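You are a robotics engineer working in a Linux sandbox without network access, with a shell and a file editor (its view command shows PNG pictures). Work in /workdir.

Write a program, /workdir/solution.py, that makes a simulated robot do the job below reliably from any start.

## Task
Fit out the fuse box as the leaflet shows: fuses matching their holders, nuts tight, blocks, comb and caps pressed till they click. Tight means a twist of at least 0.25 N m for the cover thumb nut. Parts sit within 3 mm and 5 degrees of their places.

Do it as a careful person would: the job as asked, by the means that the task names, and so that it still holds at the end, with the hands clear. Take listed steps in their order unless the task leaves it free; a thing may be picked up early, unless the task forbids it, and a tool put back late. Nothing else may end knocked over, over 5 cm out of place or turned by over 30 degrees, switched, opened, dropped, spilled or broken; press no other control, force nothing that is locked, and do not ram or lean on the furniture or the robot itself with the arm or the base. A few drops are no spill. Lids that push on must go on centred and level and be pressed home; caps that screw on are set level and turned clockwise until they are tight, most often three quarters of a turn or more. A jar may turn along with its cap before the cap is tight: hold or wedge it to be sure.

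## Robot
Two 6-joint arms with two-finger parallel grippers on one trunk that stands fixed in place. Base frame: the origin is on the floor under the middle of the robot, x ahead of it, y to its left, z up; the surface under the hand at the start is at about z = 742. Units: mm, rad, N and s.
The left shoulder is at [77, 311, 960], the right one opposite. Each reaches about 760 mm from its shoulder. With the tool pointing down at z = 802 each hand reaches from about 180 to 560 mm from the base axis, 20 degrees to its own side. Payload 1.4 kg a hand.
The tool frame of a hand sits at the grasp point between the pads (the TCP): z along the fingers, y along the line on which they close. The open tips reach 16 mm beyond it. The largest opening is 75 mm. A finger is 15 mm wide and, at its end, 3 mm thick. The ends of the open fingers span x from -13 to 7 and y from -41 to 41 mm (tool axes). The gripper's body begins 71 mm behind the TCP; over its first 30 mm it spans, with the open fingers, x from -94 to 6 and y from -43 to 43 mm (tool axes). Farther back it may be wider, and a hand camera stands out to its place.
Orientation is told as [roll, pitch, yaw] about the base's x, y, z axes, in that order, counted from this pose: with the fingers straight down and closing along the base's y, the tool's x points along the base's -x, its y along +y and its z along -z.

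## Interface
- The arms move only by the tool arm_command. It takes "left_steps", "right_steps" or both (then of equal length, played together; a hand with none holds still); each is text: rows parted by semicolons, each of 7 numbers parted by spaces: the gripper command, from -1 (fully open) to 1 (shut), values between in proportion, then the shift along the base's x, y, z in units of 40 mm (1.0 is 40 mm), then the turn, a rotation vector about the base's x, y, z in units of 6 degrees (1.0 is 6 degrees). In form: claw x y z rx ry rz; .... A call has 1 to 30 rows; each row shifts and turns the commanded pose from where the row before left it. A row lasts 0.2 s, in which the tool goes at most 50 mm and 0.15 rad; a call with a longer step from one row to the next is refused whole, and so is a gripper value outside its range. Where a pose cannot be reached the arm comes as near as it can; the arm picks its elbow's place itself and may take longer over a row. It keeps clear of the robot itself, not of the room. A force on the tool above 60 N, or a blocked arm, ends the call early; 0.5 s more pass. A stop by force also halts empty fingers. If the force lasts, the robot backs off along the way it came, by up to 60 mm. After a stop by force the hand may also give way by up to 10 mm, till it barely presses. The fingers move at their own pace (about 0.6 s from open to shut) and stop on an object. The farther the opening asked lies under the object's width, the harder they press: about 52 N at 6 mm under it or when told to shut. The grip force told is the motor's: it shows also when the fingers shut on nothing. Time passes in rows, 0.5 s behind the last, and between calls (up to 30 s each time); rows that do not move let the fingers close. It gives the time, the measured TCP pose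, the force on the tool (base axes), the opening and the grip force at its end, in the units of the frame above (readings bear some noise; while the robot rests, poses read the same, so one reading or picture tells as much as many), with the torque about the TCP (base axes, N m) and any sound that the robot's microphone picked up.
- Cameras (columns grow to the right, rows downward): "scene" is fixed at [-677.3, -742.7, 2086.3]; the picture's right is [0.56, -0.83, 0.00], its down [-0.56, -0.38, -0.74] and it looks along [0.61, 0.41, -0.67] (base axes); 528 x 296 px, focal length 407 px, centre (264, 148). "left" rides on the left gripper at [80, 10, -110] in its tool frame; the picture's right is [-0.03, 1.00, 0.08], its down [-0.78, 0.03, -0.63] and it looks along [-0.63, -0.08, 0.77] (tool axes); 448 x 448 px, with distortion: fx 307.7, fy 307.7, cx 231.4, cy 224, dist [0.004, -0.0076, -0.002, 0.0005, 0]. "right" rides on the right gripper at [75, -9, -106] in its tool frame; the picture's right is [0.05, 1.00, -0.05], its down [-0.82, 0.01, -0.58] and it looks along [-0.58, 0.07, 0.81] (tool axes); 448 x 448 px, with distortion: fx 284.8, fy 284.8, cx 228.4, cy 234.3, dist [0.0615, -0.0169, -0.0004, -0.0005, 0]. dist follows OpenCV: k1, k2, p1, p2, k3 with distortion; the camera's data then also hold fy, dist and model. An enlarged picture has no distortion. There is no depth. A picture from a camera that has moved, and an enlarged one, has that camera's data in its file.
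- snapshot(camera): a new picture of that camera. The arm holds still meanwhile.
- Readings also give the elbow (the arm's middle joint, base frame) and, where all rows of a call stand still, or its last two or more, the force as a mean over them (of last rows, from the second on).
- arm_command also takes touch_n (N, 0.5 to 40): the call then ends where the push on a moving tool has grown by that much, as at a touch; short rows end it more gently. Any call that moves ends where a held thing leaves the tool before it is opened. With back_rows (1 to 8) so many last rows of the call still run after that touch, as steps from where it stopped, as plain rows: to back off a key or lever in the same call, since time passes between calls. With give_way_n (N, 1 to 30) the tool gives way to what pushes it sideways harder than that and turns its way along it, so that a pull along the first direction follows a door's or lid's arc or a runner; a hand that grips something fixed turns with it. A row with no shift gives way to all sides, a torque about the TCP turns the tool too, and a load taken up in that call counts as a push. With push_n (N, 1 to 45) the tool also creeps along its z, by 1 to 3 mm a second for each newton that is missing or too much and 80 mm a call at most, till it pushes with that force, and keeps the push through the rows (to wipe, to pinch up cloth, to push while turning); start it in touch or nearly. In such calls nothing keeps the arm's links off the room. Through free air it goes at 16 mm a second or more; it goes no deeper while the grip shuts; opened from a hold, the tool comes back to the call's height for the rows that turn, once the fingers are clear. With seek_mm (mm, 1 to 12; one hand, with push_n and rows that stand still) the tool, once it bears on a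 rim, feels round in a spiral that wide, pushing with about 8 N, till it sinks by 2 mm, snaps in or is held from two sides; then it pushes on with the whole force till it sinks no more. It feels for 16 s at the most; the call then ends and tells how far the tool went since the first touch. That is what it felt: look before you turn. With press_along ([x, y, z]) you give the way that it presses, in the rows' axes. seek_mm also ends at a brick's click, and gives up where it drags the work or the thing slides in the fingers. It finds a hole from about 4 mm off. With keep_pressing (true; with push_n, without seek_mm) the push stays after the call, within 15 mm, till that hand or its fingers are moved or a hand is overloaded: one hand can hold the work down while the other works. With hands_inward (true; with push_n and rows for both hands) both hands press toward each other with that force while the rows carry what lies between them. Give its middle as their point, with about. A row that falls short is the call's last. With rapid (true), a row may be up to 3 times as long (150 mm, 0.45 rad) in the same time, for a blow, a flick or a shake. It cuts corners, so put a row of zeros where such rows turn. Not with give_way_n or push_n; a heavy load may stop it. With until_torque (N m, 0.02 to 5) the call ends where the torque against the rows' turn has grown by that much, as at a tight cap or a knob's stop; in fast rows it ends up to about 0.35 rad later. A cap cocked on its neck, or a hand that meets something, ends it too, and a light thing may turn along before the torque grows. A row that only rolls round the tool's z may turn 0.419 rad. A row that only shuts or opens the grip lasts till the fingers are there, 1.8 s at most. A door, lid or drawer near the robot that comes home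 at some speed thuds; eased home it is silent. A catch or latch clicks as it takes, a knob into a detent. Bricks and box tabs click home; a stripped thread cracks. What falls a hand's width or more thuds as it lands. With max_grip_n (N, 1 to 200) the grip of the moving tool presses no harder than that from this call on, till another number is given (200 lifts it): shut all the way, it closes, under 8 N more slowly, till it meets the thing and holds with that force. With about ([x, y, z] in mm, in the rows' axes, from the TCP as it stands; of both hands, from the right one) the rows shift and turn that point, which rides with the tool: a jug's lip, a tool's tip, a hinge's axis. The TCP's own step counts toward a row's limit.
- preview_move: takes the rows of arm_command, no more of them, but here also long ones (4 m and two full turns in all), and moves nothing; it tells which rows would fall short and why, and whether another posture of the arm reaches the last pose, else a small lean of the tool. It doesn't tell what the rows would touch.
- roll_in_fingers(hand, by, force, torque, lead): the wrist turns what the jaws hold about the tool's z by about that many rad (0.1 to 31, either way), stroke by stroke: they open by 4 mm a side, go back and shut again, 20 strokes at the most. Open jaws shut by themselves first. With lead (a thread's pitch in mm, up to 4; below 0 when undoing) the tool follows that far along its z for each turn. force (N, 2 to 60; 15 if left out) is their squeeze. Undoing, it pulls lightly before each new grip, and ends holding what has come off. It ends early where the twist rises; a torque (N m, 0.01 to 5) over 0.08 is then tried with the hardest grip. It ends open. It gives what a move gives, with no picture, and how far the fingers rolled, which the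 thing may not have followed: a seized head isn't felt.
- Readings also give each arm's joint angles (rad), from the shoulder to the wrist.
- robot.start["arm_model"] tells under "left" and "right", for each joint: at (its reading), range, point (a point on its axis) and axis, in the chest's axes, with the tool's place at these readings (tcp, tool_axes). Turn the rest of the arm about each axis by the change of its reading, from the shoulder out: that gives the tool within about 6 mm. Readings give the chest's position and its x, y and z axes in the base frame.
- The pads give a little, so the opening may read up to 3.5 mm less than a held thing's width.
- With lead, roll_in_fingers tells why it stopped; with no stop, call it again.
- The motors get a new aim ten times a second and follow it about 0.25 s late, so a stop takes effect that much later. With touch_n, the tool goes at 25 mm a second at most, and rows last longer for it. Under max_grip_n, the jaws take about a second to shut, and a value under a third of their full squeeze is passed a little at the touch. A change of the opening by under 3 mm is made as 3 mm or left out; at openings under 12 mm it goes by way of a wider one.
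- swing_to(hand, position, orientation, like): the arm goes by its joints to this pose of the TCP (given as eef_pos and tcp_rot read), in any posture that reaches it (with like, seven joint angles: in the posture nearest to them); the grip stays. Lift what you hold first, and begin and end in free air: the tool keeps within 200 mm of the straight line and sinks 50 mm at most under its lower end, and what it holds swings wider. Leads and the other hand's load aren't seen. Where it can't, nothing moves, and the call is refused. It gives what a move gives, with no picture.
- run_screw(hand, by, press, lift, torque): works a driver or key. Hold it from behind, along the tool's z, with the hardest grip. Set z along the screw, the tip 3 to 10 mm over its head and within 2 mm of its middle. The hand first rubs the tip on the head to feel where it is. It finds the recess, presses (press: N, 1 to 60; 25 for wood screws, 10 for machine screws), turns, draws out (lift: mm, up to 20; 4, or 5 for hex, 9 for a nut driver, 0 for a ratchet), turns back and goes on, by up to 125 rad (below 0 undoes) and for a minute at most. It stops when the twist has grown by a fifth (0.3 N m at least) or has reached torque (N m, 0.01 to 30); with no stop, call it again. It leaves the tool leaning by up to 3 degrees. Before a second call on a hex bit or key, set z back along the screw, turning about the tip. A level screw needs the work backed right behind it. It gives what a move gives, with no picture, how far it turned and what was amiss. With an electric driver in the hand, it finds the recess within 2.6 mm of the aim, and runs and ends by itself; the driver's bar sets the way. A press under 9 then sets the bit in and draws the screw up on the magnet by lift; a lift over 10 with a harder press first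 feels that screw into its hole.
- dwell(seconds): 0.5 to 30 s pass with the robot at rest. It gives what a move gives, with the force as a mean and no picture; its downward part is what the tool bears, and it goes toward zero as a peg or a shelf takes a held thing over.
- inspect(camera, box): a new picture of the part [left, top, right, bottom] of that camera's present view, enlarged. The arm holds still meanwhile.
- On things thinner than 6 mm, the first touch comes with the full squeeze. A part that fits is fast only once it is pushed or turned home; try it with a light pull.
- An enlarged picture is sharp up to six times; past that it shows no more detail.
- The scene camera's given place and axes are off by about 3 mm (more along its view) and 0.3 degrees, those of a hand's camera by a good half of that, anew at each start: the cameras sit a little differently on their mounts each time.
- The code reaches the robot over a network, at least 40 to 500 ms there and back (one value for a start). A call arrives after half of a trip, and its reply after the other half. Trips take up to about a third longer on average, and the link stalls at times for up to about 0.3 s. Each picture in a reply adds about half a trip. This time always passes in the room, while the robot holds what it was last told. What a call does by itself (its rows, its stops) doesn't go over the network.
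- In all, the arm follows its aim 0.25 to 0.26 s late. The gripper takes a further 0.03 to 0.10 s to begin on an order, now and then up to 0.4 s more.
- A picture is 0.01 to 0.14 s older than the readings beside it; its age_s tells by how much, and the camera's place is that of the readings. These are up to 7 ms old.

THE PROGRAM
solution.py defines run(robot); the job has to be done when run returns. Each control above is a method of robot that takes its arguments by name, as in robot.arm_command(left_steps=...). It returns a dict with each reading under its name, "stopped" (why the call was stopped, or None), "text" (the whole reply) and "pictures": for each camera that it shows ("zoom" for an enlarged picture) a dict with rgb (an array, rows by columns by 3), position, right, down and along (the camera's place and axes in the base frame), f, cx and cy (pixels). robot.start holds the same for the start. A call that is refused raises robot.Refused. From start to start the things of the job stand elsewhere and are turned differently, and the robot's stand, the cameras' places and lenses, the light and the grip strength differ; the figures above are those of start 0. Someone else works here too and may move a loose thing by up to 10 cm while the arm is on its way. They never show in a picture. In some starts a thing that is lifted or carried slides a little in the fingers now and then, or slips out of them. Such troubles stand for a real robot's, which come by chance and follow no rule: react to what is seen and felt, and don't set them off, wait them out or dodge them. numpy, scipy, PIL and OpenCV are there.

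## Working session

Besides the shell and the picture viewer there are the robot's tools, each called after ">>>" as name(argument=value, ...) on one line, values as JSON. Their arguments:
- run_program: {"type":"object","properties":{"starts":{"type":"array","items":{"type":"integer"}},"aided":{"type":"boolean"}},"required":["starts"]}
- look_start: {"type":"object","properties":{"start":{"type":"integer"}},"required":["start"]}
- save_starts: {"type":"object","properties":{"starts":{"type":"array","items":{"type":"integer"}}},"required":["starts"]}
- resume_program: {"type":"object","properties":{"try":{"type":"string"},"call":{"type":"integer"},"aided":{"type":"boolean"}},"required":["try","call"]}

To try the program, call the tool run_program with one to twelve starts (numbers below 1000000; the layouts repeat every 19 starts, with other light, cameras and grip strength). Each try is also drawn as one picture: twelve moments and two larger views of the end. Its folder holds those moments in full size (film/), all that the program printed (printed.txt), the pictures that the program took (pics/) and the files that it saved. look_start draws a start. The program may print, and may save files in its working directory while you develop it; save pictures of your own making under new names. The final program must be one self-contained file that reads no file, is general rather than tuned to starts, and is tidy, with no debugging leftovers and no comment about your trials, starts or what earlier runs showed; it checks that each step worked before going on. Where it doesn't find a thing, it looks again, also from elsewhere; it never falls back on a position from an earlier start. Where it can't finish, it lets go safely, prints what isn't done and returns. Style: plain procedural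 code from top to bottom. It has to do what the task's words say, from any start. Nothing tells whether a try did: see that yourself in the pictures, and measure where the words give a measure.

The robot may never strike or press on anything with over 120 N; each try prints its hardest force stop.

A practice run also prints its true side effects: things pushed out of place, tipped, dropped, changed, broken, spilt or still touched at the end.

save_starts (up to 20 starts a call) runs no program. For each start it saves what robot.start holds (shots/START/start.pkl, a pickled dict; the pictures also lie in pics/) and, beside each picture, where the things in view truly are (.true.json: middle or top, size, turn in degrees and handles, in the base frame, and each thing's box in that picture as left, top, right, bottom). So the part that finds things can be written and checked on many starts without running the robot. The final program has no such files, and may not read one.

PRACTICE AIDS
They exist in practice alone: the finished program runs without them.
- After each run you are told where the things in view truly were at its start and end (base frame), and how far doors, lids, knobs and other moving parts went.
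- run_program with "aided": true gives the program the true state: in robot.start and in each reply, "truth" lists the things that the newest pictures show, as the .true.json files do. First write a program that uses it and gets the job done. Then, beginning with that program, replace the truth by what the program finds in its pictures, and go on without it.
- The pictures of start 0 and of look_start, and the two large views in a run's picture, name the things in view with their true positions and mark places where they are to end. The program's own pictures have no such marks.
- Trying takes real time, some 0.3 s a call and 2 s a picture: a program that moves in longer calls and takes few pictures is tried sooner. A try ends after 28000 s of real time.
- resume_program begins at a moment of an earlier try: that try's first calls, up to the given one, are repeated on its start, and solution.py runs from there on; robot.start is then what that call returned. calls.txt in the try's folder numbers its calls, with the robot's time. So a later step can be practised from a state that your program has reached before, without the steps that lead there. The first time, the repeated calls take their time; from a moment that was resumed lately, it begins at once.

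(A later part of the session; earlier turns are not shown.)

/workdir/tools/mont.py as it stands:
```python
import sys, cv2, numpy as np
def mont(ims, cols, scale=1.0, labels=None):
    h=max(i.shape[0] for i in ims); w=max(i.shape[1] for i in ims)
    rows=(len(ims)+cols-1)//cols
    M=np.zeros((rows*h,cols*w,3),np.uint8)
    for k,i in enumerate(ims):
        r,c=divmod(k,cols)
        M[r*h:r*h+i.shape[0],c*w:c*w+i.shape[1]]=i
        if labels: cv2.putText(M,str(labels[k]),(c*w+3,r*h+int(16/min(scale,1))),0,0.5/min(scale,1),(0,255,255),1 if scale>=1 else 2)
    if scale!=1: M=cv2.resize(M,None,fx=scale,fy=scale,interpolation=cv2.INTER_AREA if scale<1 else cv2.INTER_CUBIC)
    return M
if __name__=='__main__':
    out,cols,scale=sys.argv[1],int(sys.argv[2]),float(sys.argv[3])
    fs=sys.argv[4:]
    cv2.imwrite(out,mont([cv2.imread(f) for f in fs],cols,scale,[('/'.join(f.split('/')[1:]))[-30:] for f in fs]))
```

View /workdir/v/a.png

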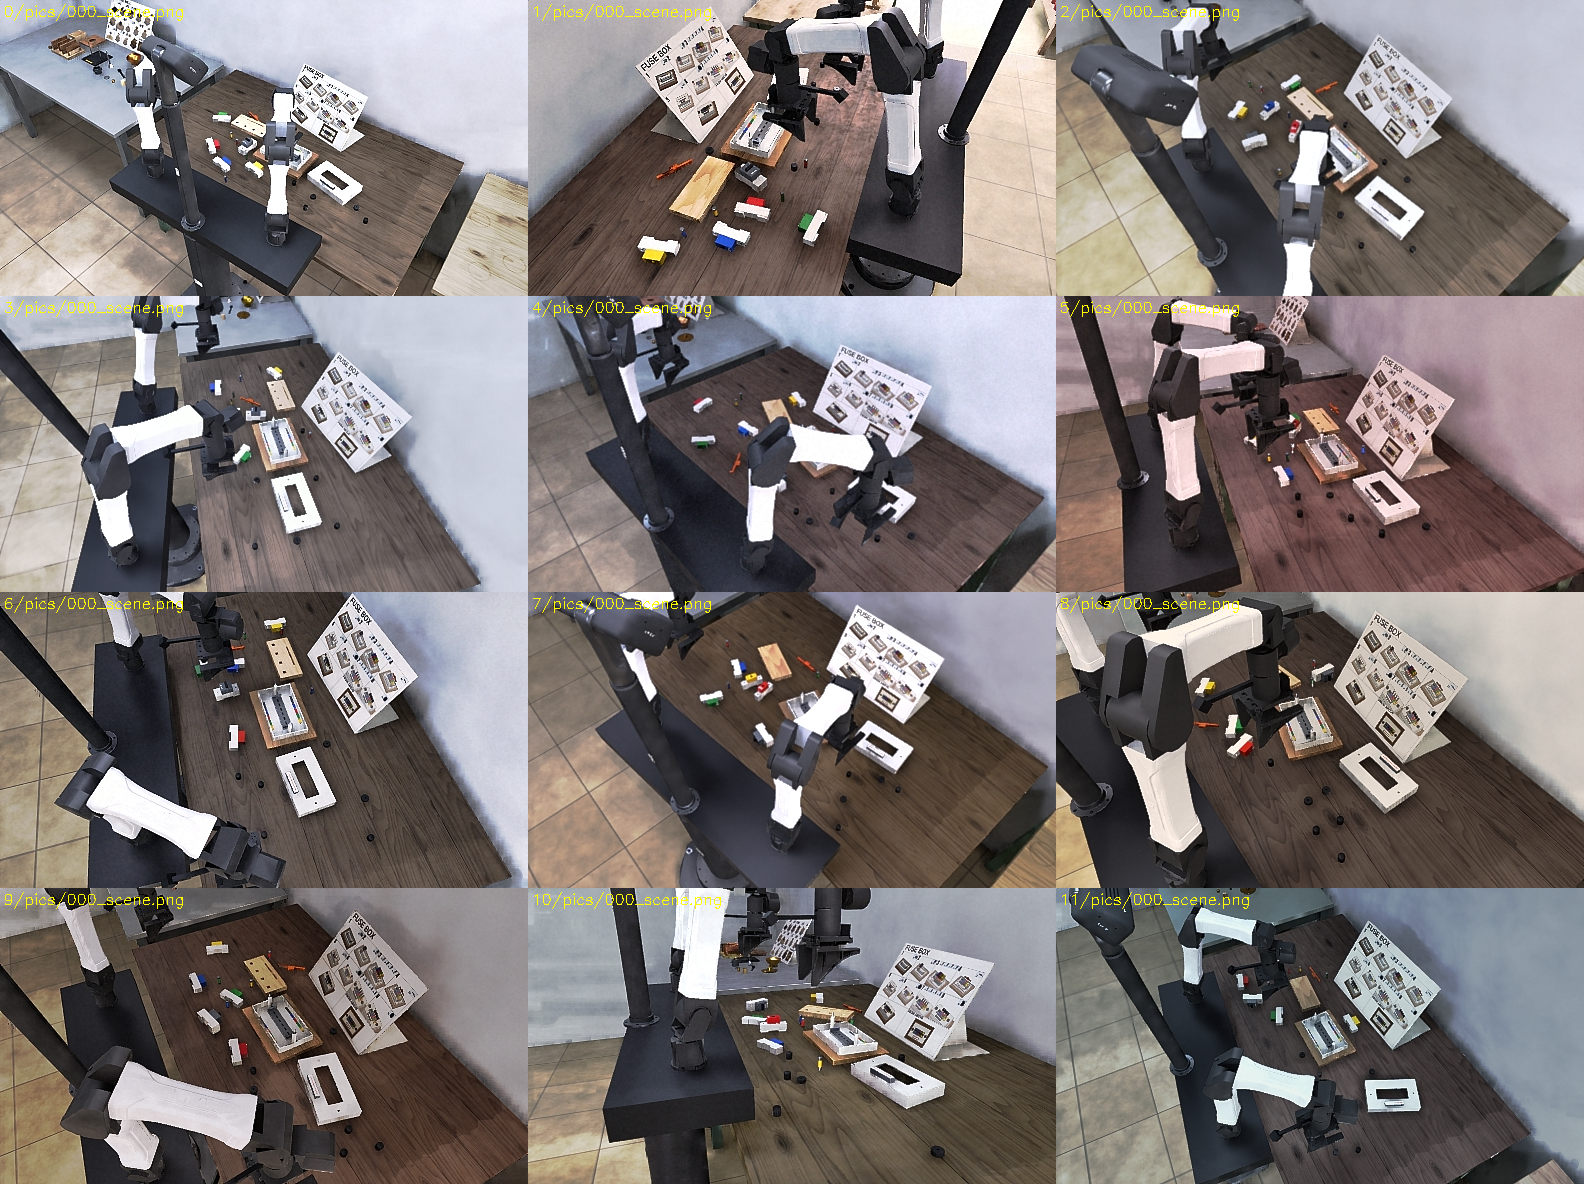

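```bash
cd /workdir && cat > solution.py <<'E'
import numpy as np, os, sys, time
def run(robot):
    print(os.getcwd(), sys.version)
    r=robot.inspect(camera='scene', box=[270,10,410,150])
    print(r['text']); print({k:(v if k!='rgb' else v.shape) for k,v in r['pictures']['zoom'].items()})
    for b in ([275,15,345,85],[335,35,405,105],[275,65,345,135],[320,80,390,150],[215,95,295,175]):
        robot.inspect(camera='scene', box=b)
    r=robot.arm_command(right_steps=';'.join(['-1 0.6 0.2 0 0 -0.4 0']*10))
    print(r['text']); print(r.keys())
    print(r.get('truth'))
    r=robot.inspect(camera='right', box=[100,50,400,350])
    print(r['text']); print({k:(v if k!='rgb' else v.shape) for k,v in r['pictures']['zoom'].items()})
E
```

```text
(no output)
```

>>> run_program(starts=[8], aided=true)

```text
start 8: the program ran to its end; ended at 4 s after 8 calls; force stops 0; side effects: none; picture: runs/003_start8/film.png
truly, at the start (base frame, mm): blue cartridge fuse middle [485.0, 189.0, 759.0], turned -123.0 degrees; yellow cartridge fuse middle [459.0, 144.0, 759.0], turned 46.0 degrees; fuse box cover middle [579.0, -288.0, 763.0], turned 89.0 degrees; blue fuse holder middle [484.0, 270.0, 752.0], turned -86.0 degrees; fuse cap middle [369.0, -67.0, 751.0], turned -5.0 degrees; red fuse holder middle [333.0, 34.0, 752.0], turned -58.0 degrees; fuse cap middle [352.0, -408.0, 751.0], turned -93.0 degrees; green fuse holder middle [357.0, 128.0, 752.0], turned -24.0 degrees; fuse cap middle [411.0, -332.0, 751.0], turned 60.0 degrees; yellow fuse holder middle [364.0, 368.0, 752.0], turned -32.0 degrees; fuse cap middle [347.0, -318.0, 751.0], turned 55.0 degrees; isolator block middle [748.0, 167.0, 758.0], turned -89.0 degrees; busbar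 comb middle [278.0, 202.0, 746.0], turned -44.0 degrees; cover thumb nut middle [381.0, -237.0, 748.0], turned 12.0 degrees; cover thumb nut middle [439.0, -239.0, 748.0], turned -106.0 degrees; fuse box base middle [532.0, -6.0, 784.0], turned -108.0 degrees
truly, at the end (base frame, mm): blue cartridge fuse middle [485.0, 189.0, 759.0], turned -123.0 degrees; red cartridge fuse middle [753.0, 245.0, 759.0], turned 173.0 degrees; green cartridge fuse middle [682.0, 160.0, 759.0], turned -91.0 degrees; yellow cartridge fuse middle [459.0, 144.0, 759.0], turned 46.0 degrees; fuse box cover middle [579.0, -288.0, 763.0], turned 89.0 degrees; blue fuse holder middle [484.0, 270.0, 752.0], turned -86.0 degrees; fuse cap middle [369.0, -67.0, 751.0], turned -5.0 degrees; red fuse holder middle [333.0, 34.0, 752.0], turned -58.0 degrees; fuse cap middle [352.0, -408.0, 751.0], turned -93.0 degrees; green fuse holder middle [357.0, 128.0, 752.0], turned -24.0 degrees; fuse cap middle [411.0, -332.0, 751.0], turned 60.0 degrees; yellow fuse holder middle [364.0, 368.0, 752.0], turned -32.0 degrees; fuse cap middle [347.0, -318.0, 751.0], turned 55.0 degrees; isolator block middle [748.0, 167.0, 758.0], turned -89.0 degrees; busbar comb middle [278.0, 202.0, 746.0], turned -44.0 degrees; cover thumb nut middle [381.0, -237.0, 748.0], turned 12.0 degrees
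tilt': 0, 'foot_top_z': [742.0, 777.0]}, {'name': 'yellow cartridge fuse', 'centre': [459.0, 144.0, 759.0], 'size': [10.0, 10.0, 36.0], 'yaw': 46.0, 'tilt': 0, 'foot_top_z': [742.0, 777.0]}, {'name': 'fuse box cover', 'centre': [579.0, -288.0, 763.0], 'size': [192.0, 117.0, 43.0], 'yaw': 89.0, 'tilt': 0, 'foot_top_z': [742.0, 784.0]}, {'name': 'blue fuse holder', 'centre': [484.0, 270.0, 752.0], 'size': [20.0, 85.0, 51.0], 'yaw': -86.0, 'tilt': 90, 'foot_top_z': [742.0, 762.0]}, {'name': 'fuse cap', 'centre': [369.0, -67.0, 751.0], 'size': [18.0, 18.0, 20.0], 'yaw': -5.0, 'tilt': 0, 'foot_top_z': [742.0, 761.0]}, {'name': 'red fuse holder', 'centre': [333.0, 34.0, 752.0], 'size': [20.0, 85.0, 51.0], 'yaw': -58.0, 'tilt': 90, 'foot_top_z': [742.0, 762.0]}, {'name': 'fuse cap', 'centre': [352.0, -408.0, 751.0], 'size': [18.0, 18.0, 20.0], 'yaw': -93.0, 'tilt': 0, 'foot_top_z': [742.0, 761.0]}, {'name': 'green fuse holder', 'centre': [357.0, 128.0, 752.0], 'size': [20.0, 85.0, 51.0], 'yaw': -24.0, 'tilt': 90, 'foot_top_z': [742.0, 762.0]}, {'name': 'fuse cap', 'centre': [411.0, -332.0, 751.0], 'size': [18.0, 18.0, 20.0], 'yaw': 60.0, 'tilt': 0, 'foot_top_z': [742.0, 761.0]}, {'name': 'yellow fuse holder', 'centre': [364.0, 368.0, 752.0], 'size': [20.0, 85.0, 51.0], 'yaw': -32.0, 'tilt': 90, 'foot_top_z': [742.0, 762.0]}, {'name': 'fuse cap', 'centre': [347.0, -318.0, 751.0], 'size': [18.0, 18.0, 20.0], 'yaw': 55.0, 'tilt': 0, 'foot_top_z': [742.0, 761.0]}, {'name': 'isolator block', 'centre': [748.0, 167.0, 758.0], 'size': [34.0, 85.0, 59.0], 'yaw': -89.0, 'tilt': 90, 'foot_top_z': [742.0, 775.0]}, {'name': 'busbar comb', 'centre': [278.0, 202.0, 746.0], 'size': [103.0, 9.0, 24.0], 'yaw': -44.0, 'tilt': 90, 'foot_top_z': [742.0, 751.0]}, {'name': 'cover thumb nut', 'centre':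 [381.0, -237.0, 748.0], 'size': [24.0, 24.0, 13.0], 'yaw': 12.0, 'tilt': 0, 'foot_top_z': [742.0, 755.0]}, {'name': 'cover thumb nut', 'centre': [439.0, -239.0, 748.0], 'size': [24.0, 24.0, 13.0], 'yaw': -106.0, 'tilt': 0, 'foot_top_z': [742.0, 755.0]}, {'name': 'fuse box base', 'centre': [532.0, -6.0, 784.0], 'size': [235.0, 169.0, 84.0], 'yaw': -108.0, 'tilt': 0, 'foot_top_z': [742.0, 826.0]}]
1.49 times; it has an f, cx and cy of its own
{'position': array([ 394.3,  -93.9, 1063.1]), 'right': array([-0.098 ,  0.9923, -0.0759]), 'down': array([0.5535, 0.1177, 0.8245]), 'along': array([ 0.8271,  0.0388, -0.5607]), 'f': 414.2, 'cx': 204.9, 'cy': 266.1, 'age_s': 0.09, 'rgb': (448, 448, 3)}
```

```bash
cd /workdir && ls -R runs/003_start8 && cut -c1-400 runs/003_start8/printed.txt && cat runs/003_start8/calls.txt | cut -c1-200; python3 tools/mont.py v/a.png 3 1.5 runs/003_start8/pics/*zoom*.png
```

```text
runs/003_start8:
calls.txt
film
film.png
pics
printed.txt
solution.py

runs/003_start8/film:
00_0s.png
01_0s.png
02_0s.png
03_0s.png
04_0s.png
05_0s.png
06_4s.png
07_4s.png
08_4s.png
09_4s.png
10_4s.png
11_4s.png

runs/003_start8/pics:
000_left.json
000_left.png
000_right.json
000_right.png
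000_scene.json
000_scene.png
001_zoom.json
001_zoom.png
002_zoom.json
002_zoom.png
003_zoom.json
003_zoom.png
004_zoom.json
004_zoom.png
005_zoom.json
005_zoom.png
006_zoom.json
006_zoom.png
008_zoom.json
008_zoom.png
/workdir/runs/003_start8 3.13.15 (main, Aug  5 2026, 12:25:43) [GCC 15.3.0]
2.11 times; it has an f, cx and cy of its own
{'position': array([ 113.7, -643.2, 1511.1]), 'right': array([ 0.7991, -0.6012,  0.    ]), 'down': array([-0.4434, -0.5894, -0.6753]), 'along': array([ 0.4059,  0.5396, -0.7376]), 'f': 711.2, 'cx': 103.3, 'cy': 291.8, 'age_s': 0.107, 'rgb': (296, 528, 3)}
time: 3.5
left_eef_pos: [272.9, 453.5, 963.1]
left_tcp_rot: [0.014, -0.002, 0.002]
left_contact_force: [-0.3, 0.6, 0.1]
left_ft_torque: [0.02, 0.0, 0.0]
left_finger_gap: 75.0
left_grasp_force: 0.0
left_joint angles: [-0.532, 0.098, 0.0, 1.789, 1.246, 1.581, -0.531]
left_elbow: [99.1, 323.0, 1222.9]
right_eef_pos: [513.1, -77.7, 992.5]
right_tcp_rot: [0.024, -0.386, -0.007]
right_contact_force: [-2.1, -1.5, -2.1]
right_ft_torque: [0.07, -0.09, -0.02]
right_finger_gap: 75.0
right_grasp_force: 0.0
right_joint angles: [0.469, 0.96, 0.0, 0.351, 1.473, 1.723, 0.443]
right_elbow: [271.1, -193.1, 1111.0]
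right hand out of reach, approached as far as the arm can: row 9 (row 9: joint 4 at its end (1 is at the shoulder); short by 9.0 mm and 0.017 rad)
right joints allow a turn about the tool's z of: [1.571, 0.0]
chest position: [0.0, 0.1, 960.0]
chest axes: [[1.0, 0.0, -0.0001], [0.0, 1.0, 0.0], [0.0001, 0.0, 1.0]]
dict_keys(['stopped', 'text', 'time', 'left_eef_pos', 'left_tcp_rot', 'left_contact_force', 'left_ft_torque', 'left_finger_gap', 'left_grasp_force', 'left_joint angles', 'left_elbow', 'right_eef_pos', 'right_tcp_rot', 'right_contact_force', 'right_ft_torque', 'right_finger_gap', 'right_grasp_force', 'right_joint angles', 'right_elbow', 'right hand out of reach, approached as far as the arm can', "
[{'name': 'blue cartridge fuse', 'centre': [485.0, 189.0, 759.0], 'size': [10.0, 10.0, 36.0], 'yaw': -123.0, 'tilt': 0, 'foot_top_z': [742.0, 777.0]}, {'name': 'yellow cartridge fuse', 'centre': [459.0, 144.0, 759.0], 'size': [10.0, 10.0, 36.0], 'yaw': 46.0, 'tilt': 0, 'foot_top_z': [742.0, 777.0]}, {'name': 'fuse box cover', 'centre': [579.0, -288.0, 763.0], 'size': [192.0, 117.0, 43.0], 'yaw': 8
1.49 times; it has an f, cx and cy of its own
{'position': array([ 394.3,  -93.9, 1063.1]), 'right': array([-0.098 ,  0.9923, -0.0759]), 'down': array([0.5535, 0.1177, 0.8245]), 'along': array([ 0.8271,  0.0388, -0.5607]), 'f': 414.2, 'cx': 204.9, 'cy': 266.1, 'age_s': 0.09, 'rgb': (448, 448, 3)}
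1 0.1 s inspect
2 0.2 s inspect
3 0.4 s inspect
4 0.6 s inspect
5 0.8 s inspect
6 1.0 s inspect
7 3.5 s arm_command
8 3.6 s inspect
```

View /workdir/v/a.png

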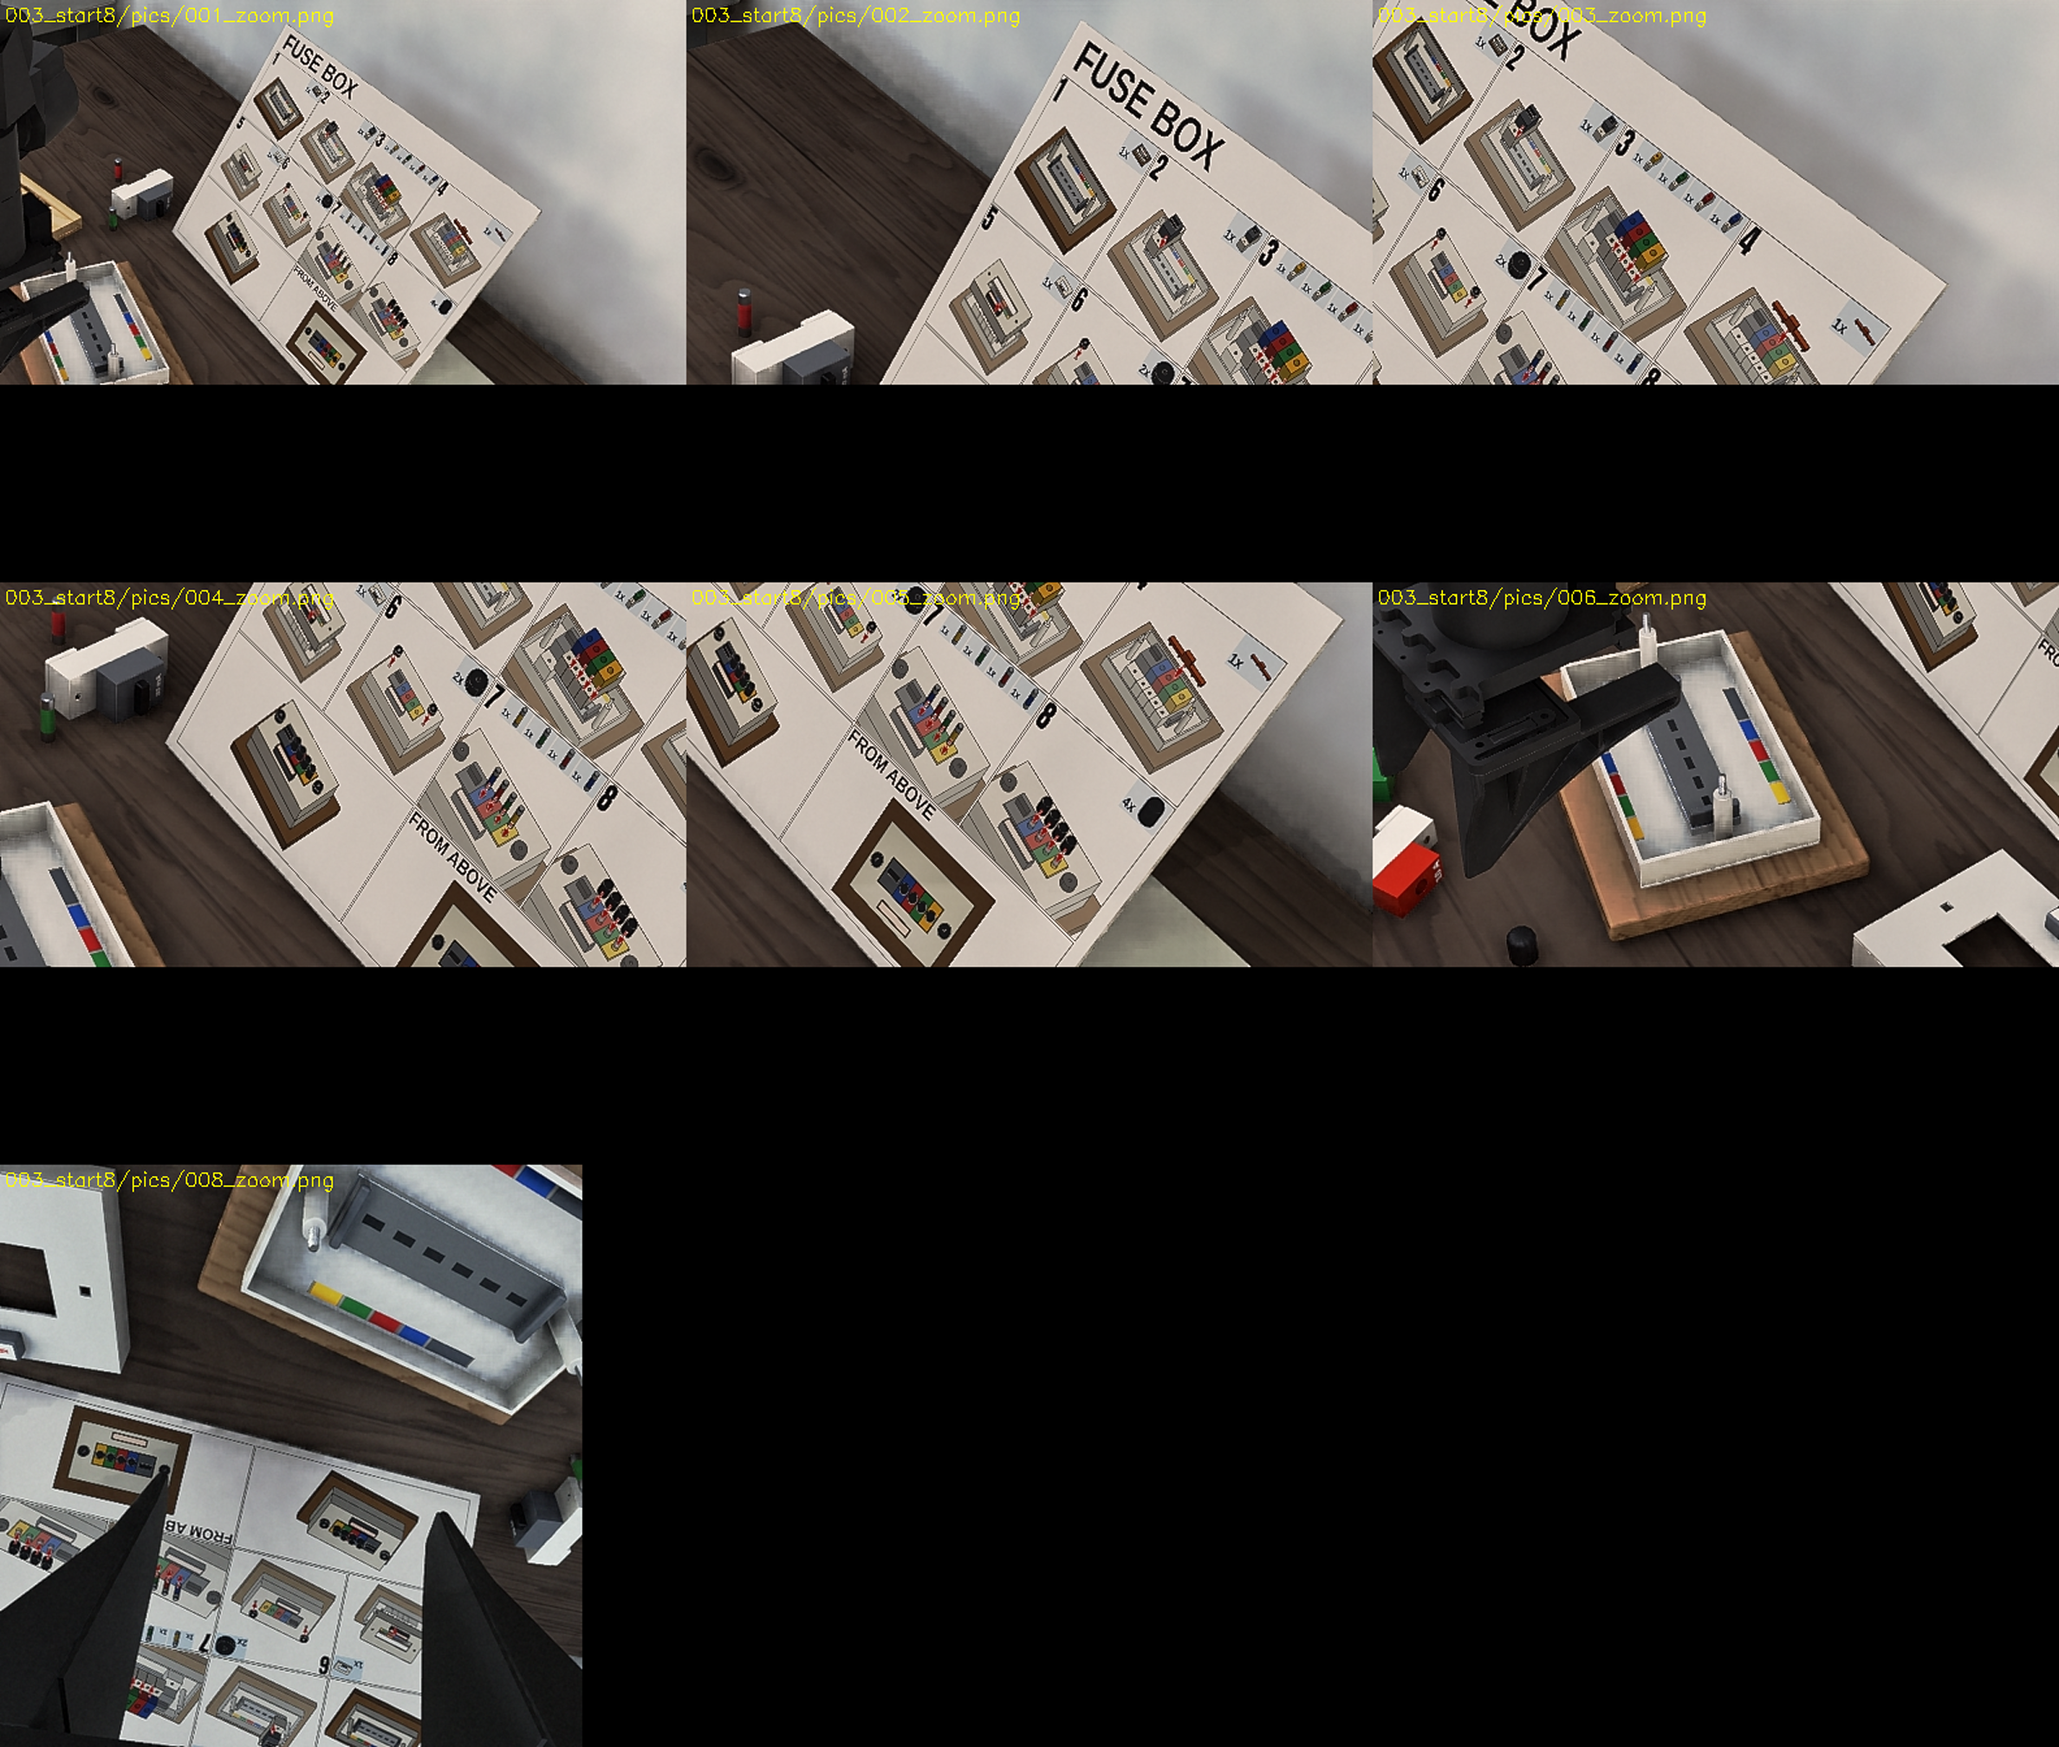

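>>> save_starts(starts=[19,20,21,22,23,24,25,26,27,28,29,30,31,32,33,34,35,36,37,38])

```text
shots/19: start.pkl, pics/000_scene.true.json, pics/000_right.true.json, pics/000_left.true.json
shots/20: start.pkl, pics/000_scene.true.json, pics/000_right.true.json, pics/000_left.true.json
shots/21: start.pkl, pics/000_scene.true.json, pics/000_right.true.json, pics/000_left.true.json
shots/22: start.pkl, pics/000_scene.true.json, pics/000_right.true.json, pics/000_left.true.json
shots/23: start.pkl, pics/000_scene.true.json, pics/000_right.true.json, pics/000_left.true.json
shots/24: start.pkl, pics/000_scene.true.json, pics/000_right.true.json, pics/000_left.true.json
shots/25: start.pkl, pics/000_scene.true.json, pics/000_right.true.json, pics/000_left.true.json
shots/26: start.pkl, pics/000_scene.true.json, pics/000_right.true.json, pics/000_left.true.json
shots/27: start.pkl, pics/000_scene.true.json, pics/000_right.true.json, pics/000_left.true.json
shots/28: start.pkl, pics/000_scene.true.json, pics/000_right.true.json, pics/000_left.true.json
shots/29: start.pkl, pics/000_scene.true.json, pics/000_right.true.json, pics/000_left.true.json
shots/30: start.pkl, pics/000_scene.true.json, pics/000_right.true.json, pics/000_left.true.json
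shots/31: start.pkl, pics/000_scene.true.json, pics/000_right.true.json, pics/000_left.true.json
shots/32: start.pkl, pics/000_scene.true.json, pics/000_right.true.json, pics/000_left.true.json
shots/33: start.pkl, pics/000_scene.true.json, pics/000_right.true.json, pics/000_left.true.json
shots/34: start.pkl, pics/000_scene.true.json, pics/000_right.true.json, pics/000_left.true.json
shots/35: start.pkl, pics/000_scene.true.json, pics/000_right.true.json, pics/000_left.true.json
shots/36: start.pkl, pics/000_scene.true.json, pics/000_right.true.json, pics/000_left.true.json
shots/37: start.pkl, pics/000_scene.true.json, pics/000_right.true.json, pics/000_left.true.json
shots/38: start.pkl, pics/000_scene.true.json, pics/000_right.true.json, pics/000_left.true.json
```

```bash
cd /workdir && python3 - <<'E'
import json,pickle
for i in (0,19,38,3,22):
    d=pickle.load(open(f'shots/{i}/start.pkl','rb'))
    t=json.load(open(f'shots/{i}/pics/000_scene.true.json'))['things']
    print('==',i,d['left_eef_pos'],d['right_eef_pos'],d['pictures']['scene']['position'],d['pictures']['scene']['f'])
    print('; '.join(f"{x['name'][:10]} {[int(a) for a in x['centre']]} {int(x['yaw'])} {x['tilt']}" for x in t))
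E
python3 tools/mont.py v/a.png 4 0.9 $(for i in $(seq 19 38); do echo shots/$i/pics/000_scene.png; done)
```

```text
== 0 [265.1, 462.3, 988.1] [300.4, -144.2, 1012.6] [-677.3 -742.7 2086.3] 406.6
blue cartr [261, 94, 761] -180 0; red cartri [489, 199, 761] 162 0; green cart [432, 102, 761] 7 0; yellow car [516, 254, 761] -91 0; fuse box c [516, -317, 765] -105 0; blue fuse  [341, 170, 753] -3 90; fuse cap [419, -169, 753] 125 0; red fuse h [413, 289, 753] -28 90; green fuse [613, 391, 753] 39 90; fuse cap [338, -144, 753] -1 0; yellow fus [397, 25, 753] -1 90; fuse cap [324, -280, 753] 19 0; isolator b [494, 139, 774] -99 0; busbar com [713, 249, 747] 67 90; cover thum [395, -278, 749] -25 0; cover thum [442, -458, 749] 48 0
== 19 [294.8, 156.1, 1014.3] [310.4, -129.6, 968.0] [ 482.8  706.3 1570.2] 321.7
blue cartr [261, 94, 761] -180 0; red cartri [489, 199, 761] 162 0; green cart [432, 102, 761] 7 0; yellow car [516, 254, 761] -91 0; fuse box c [516, -317, 765] -105 0; blue fuse  [341, 170, 753] -3 90; fuse cap [419, -169, 753] 125 0; red fuse h [413, 289, 753] -28 90; fuse cap [400, -517, 753] -1 0; green fuse [613, 391, 753] 39 90; fuse cap [338, -144, 753] -1 0; yellow fus [397, 25, 753] -1 90; fuse cap [324, -280, 753] 19 0; isolator b [494, 139, 774] -99 0; busbar com [717, 250, 747] 80 90; cover thum [395, -278, 749] -25 0
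== 38 [349.8, 181.9, 965.8] [308.9, -123.8, 966.1] [ 227.5  770.2 1465.4] 339.3
blue cartr [261, 94, 761] -180 0; red cartri [489, 199, 761] 162 0; green cart [432, 102, 761] 7 0; yellow car [516, 254, 761] -92 0; fuse box c [516, -317, 765] -105 0; blue fuse  [341, 170, 753] -3 90; fuse cap [419, -169, 753] 125 0; red fuse h [413, 288, 753] -28 90; green fuse [613, 391, 753] 39 90; fuse cap [338, -144, 753] -1 0; yellow fus [397, 24, 753] -1 90; fuse cap [324, -281, 753] 19 0; isolator b [494, 139, 774] -99 0; busbar com [713, 249, 747] 77 90; cover thum [395, -278, 749] -25 0; fuse box b [546, -45, 788] -93 0
== 3 [294.6, 559.4, 960.1] [319.1, -98.3, 959.3] [ 423.2 -570.  1691.5] 266.7
blue cartr [473, 571, 755] -37 0; green cart [426, 454, 755] 8 0; yellow car [412, 397, 755] -107 0; fuse box c [609, -160, 759] -84 0; blue fuse  [340, 527, 747] -3 90; fuse cap [717, -72, 746] -124 0; red fuse h [420, 306, 747] 2 90; fuse cap [741, -273, 746] -118 0; green fuse [436, 81, 747] 138 90; yellow fus [670, 605, 747] -149 90; fuse cap [439, -301, 746] 118 0; isolator b [520, 297, 768] -98 0; busbar com [506, 408, 741] 143 90; cover thum [586, -303, 743] -44 0; cover thum [479, -46, 743] -47 0; fuse box b [599, 123, 782] -84 0
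== 22 [340.5, 198.4, 959.9] [316.7, -102.0, 959.4] [ 164.4   32.7 2281.1] 406.6
red cartri [744, 142, 755] 169 0; yellow car [412, 397, 755] -107 0; fuse box c [609, -160, 759] -84 0; blue fuse  [339, 527, 747] -3 90; fuse cap [717, -71, 746] -124 0; red fuse h [420, 306, 747] 2 90; fuse cap [741, -273, 746] -118 0; green fuse [436, 81, 747] 138 90; fuse cap [722, 179, 746] 5 0; yellow fus [670, 605, 747] -149 90; fuse cap [440, -301, 746] 118 0; isolator b [520, 297, 768] -98 0; busbar com [506, 408, 741] 143 90; cover thum [586, -302, 743] -44 0; cover thum [479, -46, 743] -47 0; fuse box b [599, 124, 782] -84 0
```

View /workdir/v/a.png

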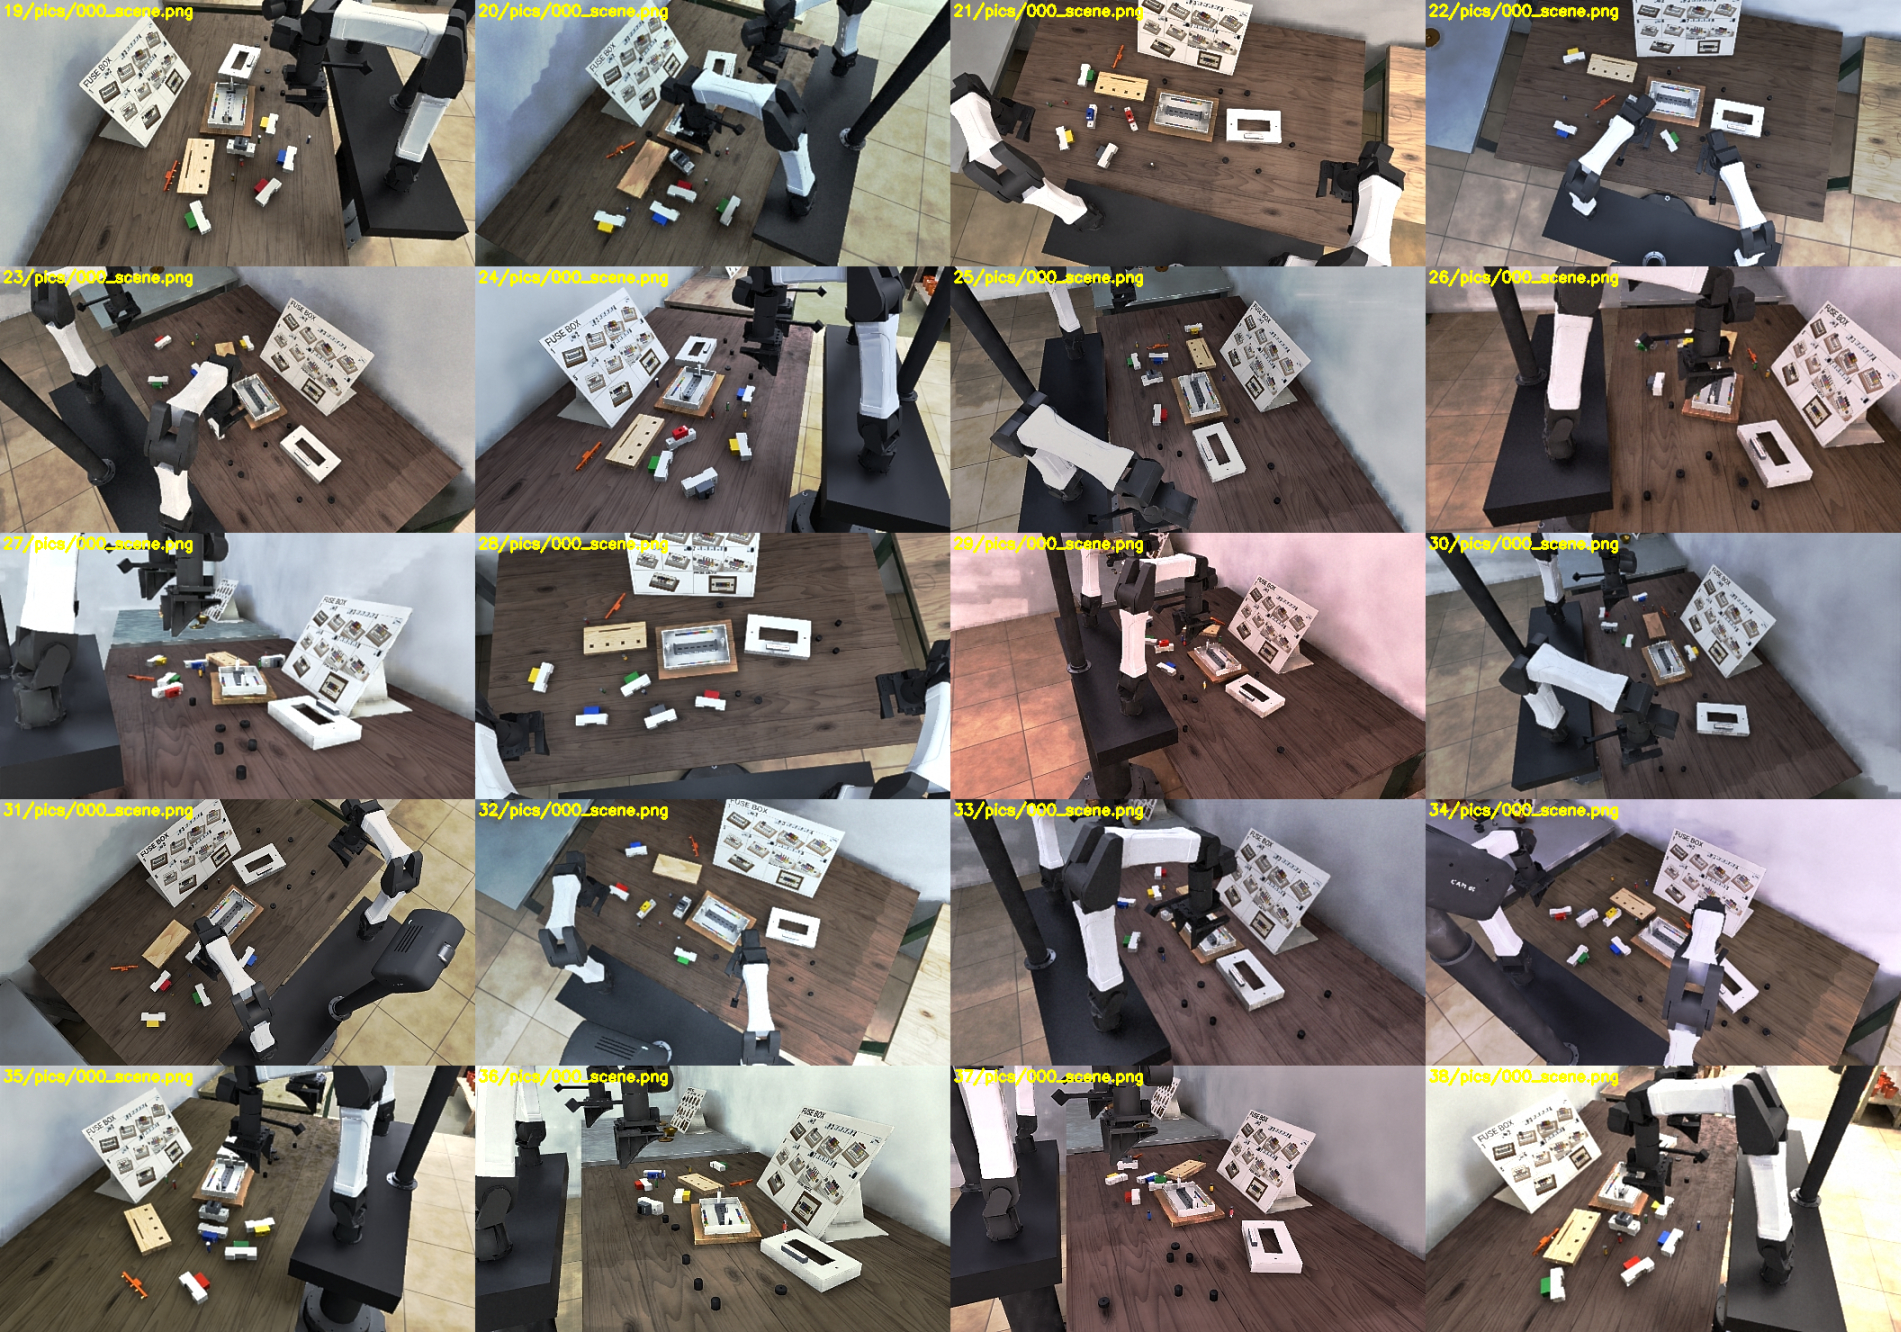

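```bash
cd /workdir && mkdir -p src && cat > src/a_kin.py <<'E'
import math

import cv2
import numpy as np
from scipy import ndimage
from scipy.optimize import least_squares
from scipy.spatial.transform import Rotation

# ---------------------------------------------------------------------------
# Rigid motions (4 x 4 matrices, mm and rad)
# ---------------------------------------------------------------------------
DEG = math.pi / 180
EX, EY, EZ = np.eye(3)
HANDS = ("left", "right")


def unit(v):
    v = np.asarray(v, float)
    return v / np.maximum(np.linalg.norm(v, axis=-1, keepdims=True), 1e-12)


def rot(vector):
    return cv2.Rodrigues(np.asarray(vector, float))[0]


def rotvec(matrix):
    return Rotation.from_matrix(matrix).as_rotvec()


def pose(rotation=None, position=(0, 0, 0)):
    T = np.eye(4)
    if rotation is not None:
        T[:3, :3] = rotation
    T[:3, 3] = position
    return T


def shift(x, y=None, z=None):
    return pose(None, x if y is None else (x, y, z))


def inverse(T):
    return pose(T[:3, :3].T, -T[:3, :3].T @ T[:3, 3])


def apply(T, points):
    return np.asarray(points, float) @ T[:3, :3].T + T[:3, 3]


def wrap(angle, period=2 * math.pi):
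    return (angle + period / 2) % period - period / 2


# ---------------------------------------------------------------------------
# Arm kinematics. Joints: azimuth, shoulder, elbow, wrist pitch, wrist yaw, roll
# ---------------------------------------------------------------------------
SIDE = {"left": 1.0, "right": -1.0}
TOOL_DOWN = np.diag([-1.0, 1.0, -1.0])
SHOULDER_OUT, UPPER_ARM, FOREARM, ELBOW_BEND, WRIST_LINK = 20.0, 264.0, 252.2, 0.2402, 73.9
WRIST_IN_TOOL = np.array([-44.0, 0.0, -166.4])
JOINT_LOW = np.array([-2.5, -1.535, 0.24, -1.535, -1.535, -2.059])
JOINT_HIGH = np.array([2.5, 2.059, 3.054, 1.535, 1.535, 2.059])


def arm_base(hand):
    return np.array([60.0, 300.0 * SIDE[hand], 960.1])


def read_joints(reply, hand):
    q, s = reply[hand + "_joint angles"], SIDE[hand]
    return np.array([-s * q[0], q[1], q[3], q[4], s * (q[5] - math.pi / 2), s * q[6]])


def read_pose(reply, hand):
    turn = Rotation.from_euler("xyz", reply[hand + "_tcp_rot"]).as_matrix()
    return pose(turn @ TOOL_DOWN, reply[hand + "_eef_pos"])


def arm_chain(hand, q):
    """The tool's pose, and a point and the axis of each joint."""
    out = np.array([math.cos(q[0]), math.sin(q[0]), 0.0])
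    across = np.array([-out[1], out[0], 0.0])
    shoulder = arm_base(hand) + SHOULDER_OUT * out
    points = [arm_base(hand), shoulder]
    pitch = q[1] + q[2] + q[3]
    for length, angle in ((UPPER_ARM, q[1]), (FOREARM, q[1] + q[2] - ELBOW_BEND), (WRIST_LINK, pitch)):
        points.append(points[-1] + length * (math.sin(angle) * out + math.cos(angle) * EZ))
    wrist = rot(EZ * q[0]) @ rot(EY * (pitch - math.pi))
    R = wrist @ rot(EX * q[4]) @ rot(EZ * q[5]) @ TOOL_DOWN
    axes = np.array([EZ, across, across, across, wrist[:, 0], -R[:, 2]])
    return pose(R, points[-1] - R @ WRIST_IN_TOOL), np.array(points + points[-1:]), axes


def arm_joints(hand, T):
    """Joints for tool poses (any leading shape), and the room left to the limits (rad; below 0: none)."""
    R, p = T[..., :3, :3], T[..., :3, 3]
    wrist = p + R @ WRIST_IN_TOOL - arm_base(hand)
    azimuth = np.arctan2(wrist[..., 1], wrist[..., 0])
    c, s = np.cos(azimuth), np.sin(azimuth)
    z_out = R[..., 0, 2] * c + R[..., 1, 2] * s
    yaw = np.arcsin(np.clip(R[..., 1, 2] * c - R[..., 0, 2] * s, -1, 1))
    pitch = np.arctan2(z_out, R[..., 2, 2]) % (2 * math.pi)
    r = np.hypot(wrist[..., 0], wrist[..., 1]) - SHOULDER_OUT - WRIST_LINK * np.sin(pitch)
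    h = wrist[..., 2] - WRIST_LINK * np.cos(pitch)
    cosine = (r * r + h * h - UPPER_ARM ** 2 - FOREARM ** 2) / (2 * UPPER_ARM * FOREARM)
    bend = np.arccos(np.clip(cosine, -1, 1))
    lift = np.arctan2(r, h) - np.arctan2(FOREARM * np.sin(bend), UPPER_ARM + FOREARM * np.cos(bend))
    hinge = np.stack([-np.cos(pitch) * c, -np.cos(pitch) * s, np.sin(pitch)], -1)
    roll = np.arctan2(-(R[..., :, 1] * hinge).sum(-1), -(R[..., :, 0] * hinge).sum(-1))
    elbow = bend + ELBOW_BEND
    q = np.stack([azimuth, lift, elbow, pitch - lift - elbow, yaw, roll], -1)
    room = np.minimum(q - JOINT_LOW, JOINT_HIGH - q)
    room[..., 2] = np.where(cosine > 1, 1 - cosine, np.minimum(room[..., 2], 2 * (1 - cosine)))
    return q, room.min(-1)
E
cat > tools/dev.py <<'E'
import pickle, numpy as np, cv2, time
class Rec:
    """dev wrapper that logs every call"""
    def __init__(s, robot, name='log.pkl'):
        s.r=robot; s.start=robot.start; s.Refused=robot.Refused; s.f=open(name,'wb'); s.n=0
        s.put('start',{},robot.start)
    def put(s,name,kw,rep):
        d=dict(rep) if isinstance(rep,dict) else {'refused':str(rep)}
        if 'pictures' in d: d['pictures']={k:{a:b for a,b in v.items() if a!='rgb'} for k,v in d['pictures'].items()}
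        d['wall']=time.time(); d['cpu']=time.process_time()
        pickle.dump((s.n,name,kw,d),s.f); s.f.flush()
    def __getattr__(s,name):
        fn=getattr(s.r,name)
        def call(**kw):
            s.n+=1
            try: rep=fn(**kw)
            except s.r.Refused as e:
                s.put(name,kw,e); raise
            s.put(name,kw,rep); return rep
        return call
def load(run, pics=True):
    import glob,os
    if not os.path.isdir(run): run=glob.glob(f'/workdir/runs/{int(run):03d}_*')[0]
    out=[]
    with open(run+'/log.pkl','rb') as f:
        while True:
            try: e=pickle.load(f)
            except EOFError: break
            for k,v in e[3].get('pictures',{}).items():
                v['file']=f'{run}/pics/{e[0]:03d}_{k}.png'
                if pics:
                    im=cv2.imread(v['file'])
                    v['rgb']=None if im is None else im[:,:,::-1].copy()
            out.append(e)
    return out
E
python3 - <<'E'
import sys; sys.path.insert(0,'src')
from a_kin import *
import pickle
np.set_printoptions(precision=3,suppress=True,linewidth=150)
for i in (0,1,2,3,4,5):
    d=pickle.load(open(f'shots/{i}/start.pkl','rb'))
    for h in HANDS:
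        q=read_joints(d,h); T=read_pose(d,h); F=arm_chain(h,q)[0]
        p=d['pictures'][h]; C=pose(np.stack([p['right'],p['down'],p['along']],1),p['position']); X=inverse(T)@C
        print(F[:3,3]-T[:3,3], rotvec(F[:3,:3]@T[:3,:3].T), np.abs(arm_joints(h,F)[0]-q).max().round(5), X[:3,3].round(), X[:3,2], p['f'])
E
cat > solution.py <<'E'
import sys; sys.path[:0]=['/workdir/src','/workdir/tools']
from a_kin import *
from dev import Rec
np.set_printoptions(precision=3,suppress=True,linewidth=150)
def run(robot):
    robot=Rec(robot)
    rng=np.random.default_rng(0)
    r=robot.start
    def swing(h,T):
        e=Rotation.from_matrix(T[:3,:3]@TOOL_DOWN).as_euler('xyz')
        r=robot.swing_to(hand=h,position=T[:3,3].tolist(),orientation=e.tolist())
        M=read_pose(r,h)
        return r
    for h in HANDS:
        swing(h,pose(rot(EZ*0.9*SIDE[h])@TOOL_DOWN,(200,520*SIDE[h],1000)))
    for h in HANDS:
        n=0
        while n<30:
            p=np.array([rng.uniform(280,560),SIDE[h]*rng.uniform(-50,500),rng.uniform(880,980)])
            d=p-arm_base(h); a=math.atan2(d[1],d[0])
            R=rot(EZ*a)@rot(EY*-rng.uniform(-0.2,0.6))@rot(EX*rng.uniform(-.5,.5))@rot(EZ*rng.uniform(-2,2))@TOOL_DOWN
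            T=pose(R,p)
            if arm_joints(h,T)[1]<0.1: continue
            if (R@[-.6,0,.8])[2]>-0.7: continue
            try: r=swing(h,T)
            except robot.Refused as e: print(e); continue
            robot.dwell(seconds=0.5)
            robot.snapshot(camera=h); n+=1
        swing(h,pose(rot(EZ*0.9*SIDE[h])@TOOL_DOWN,(200,520*SIDE[h],1000)))
    robot.snapshot(camera='scene')
E
```

```text
[ 0.429 -0.079  0.143] [-0.001 -0.002  0.001] 0.0 [  80.   11. -111.] [-0.632 -0.075  0.771] 307.7
[-0.037 -0.    -0.398] [-0.001  0.001  0.   ] 0.0 [  77.  -10. -106.] [-0.577  0.069  0.814] 284.8
[-0.13   0.164  0.08 ] [-0.001  0.001 -0.   ] 0.0 [  85.    4. -112.] [-0.607 -0.04   0.794] 274.4
[-0.069 -0.318  0.091] [-0.     0.     0.001] 0.0 [  83.  -13. -112.] [-0.614  0.085  0.784] 302.4
[-0.281 -0.29   0.347] [0.001 0.001 0.   ] 0.0 [  82.    2. -110.] [-0.593 -0.109  0.798] 323.2
[-0.124  0.043  0.051] [ 0.002 -0.002 -0.001] 0.0 [  80.  -12. -108.] [-0.536  0.081  0.84 ] 315.7
[0.05  0.315 0.434] [ 0.    -0.002 -0.001] 0.0 [  83.    6. -109.] [-0.61  -0.098  0.787] 309.4
[0.044 0.053 0.235] [ 0.001 -0.     0.   ] 0.0 [  85.   -4. -107.] [-0.658  0.095  0.747] 276.6
[-0.217  0.163  0.03 ] [ 0.    -0.    -0.001] 0.0 [  76.   13. -109.] [-0.654 -0.096  0.75 ] 295.8
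[0.1   0.06  0.124] [-0.001  0.001  0.001] 0.0 [  83.   -9. -109.] [-0.626  0.06   0.777] 311.6
[-0.231  0.17  -0.21 ] [ 0.001 -0.001 -0.   ] 0.0 [  87.    8. -111.] [-0.634 -0.077  0.769] 313.8
[0.002 0.029 0.129] [-0.001 -0.     0.   ] 0.0 [  81.   -2. -108.] [-0.606  0.002  0.796] 326.5
```

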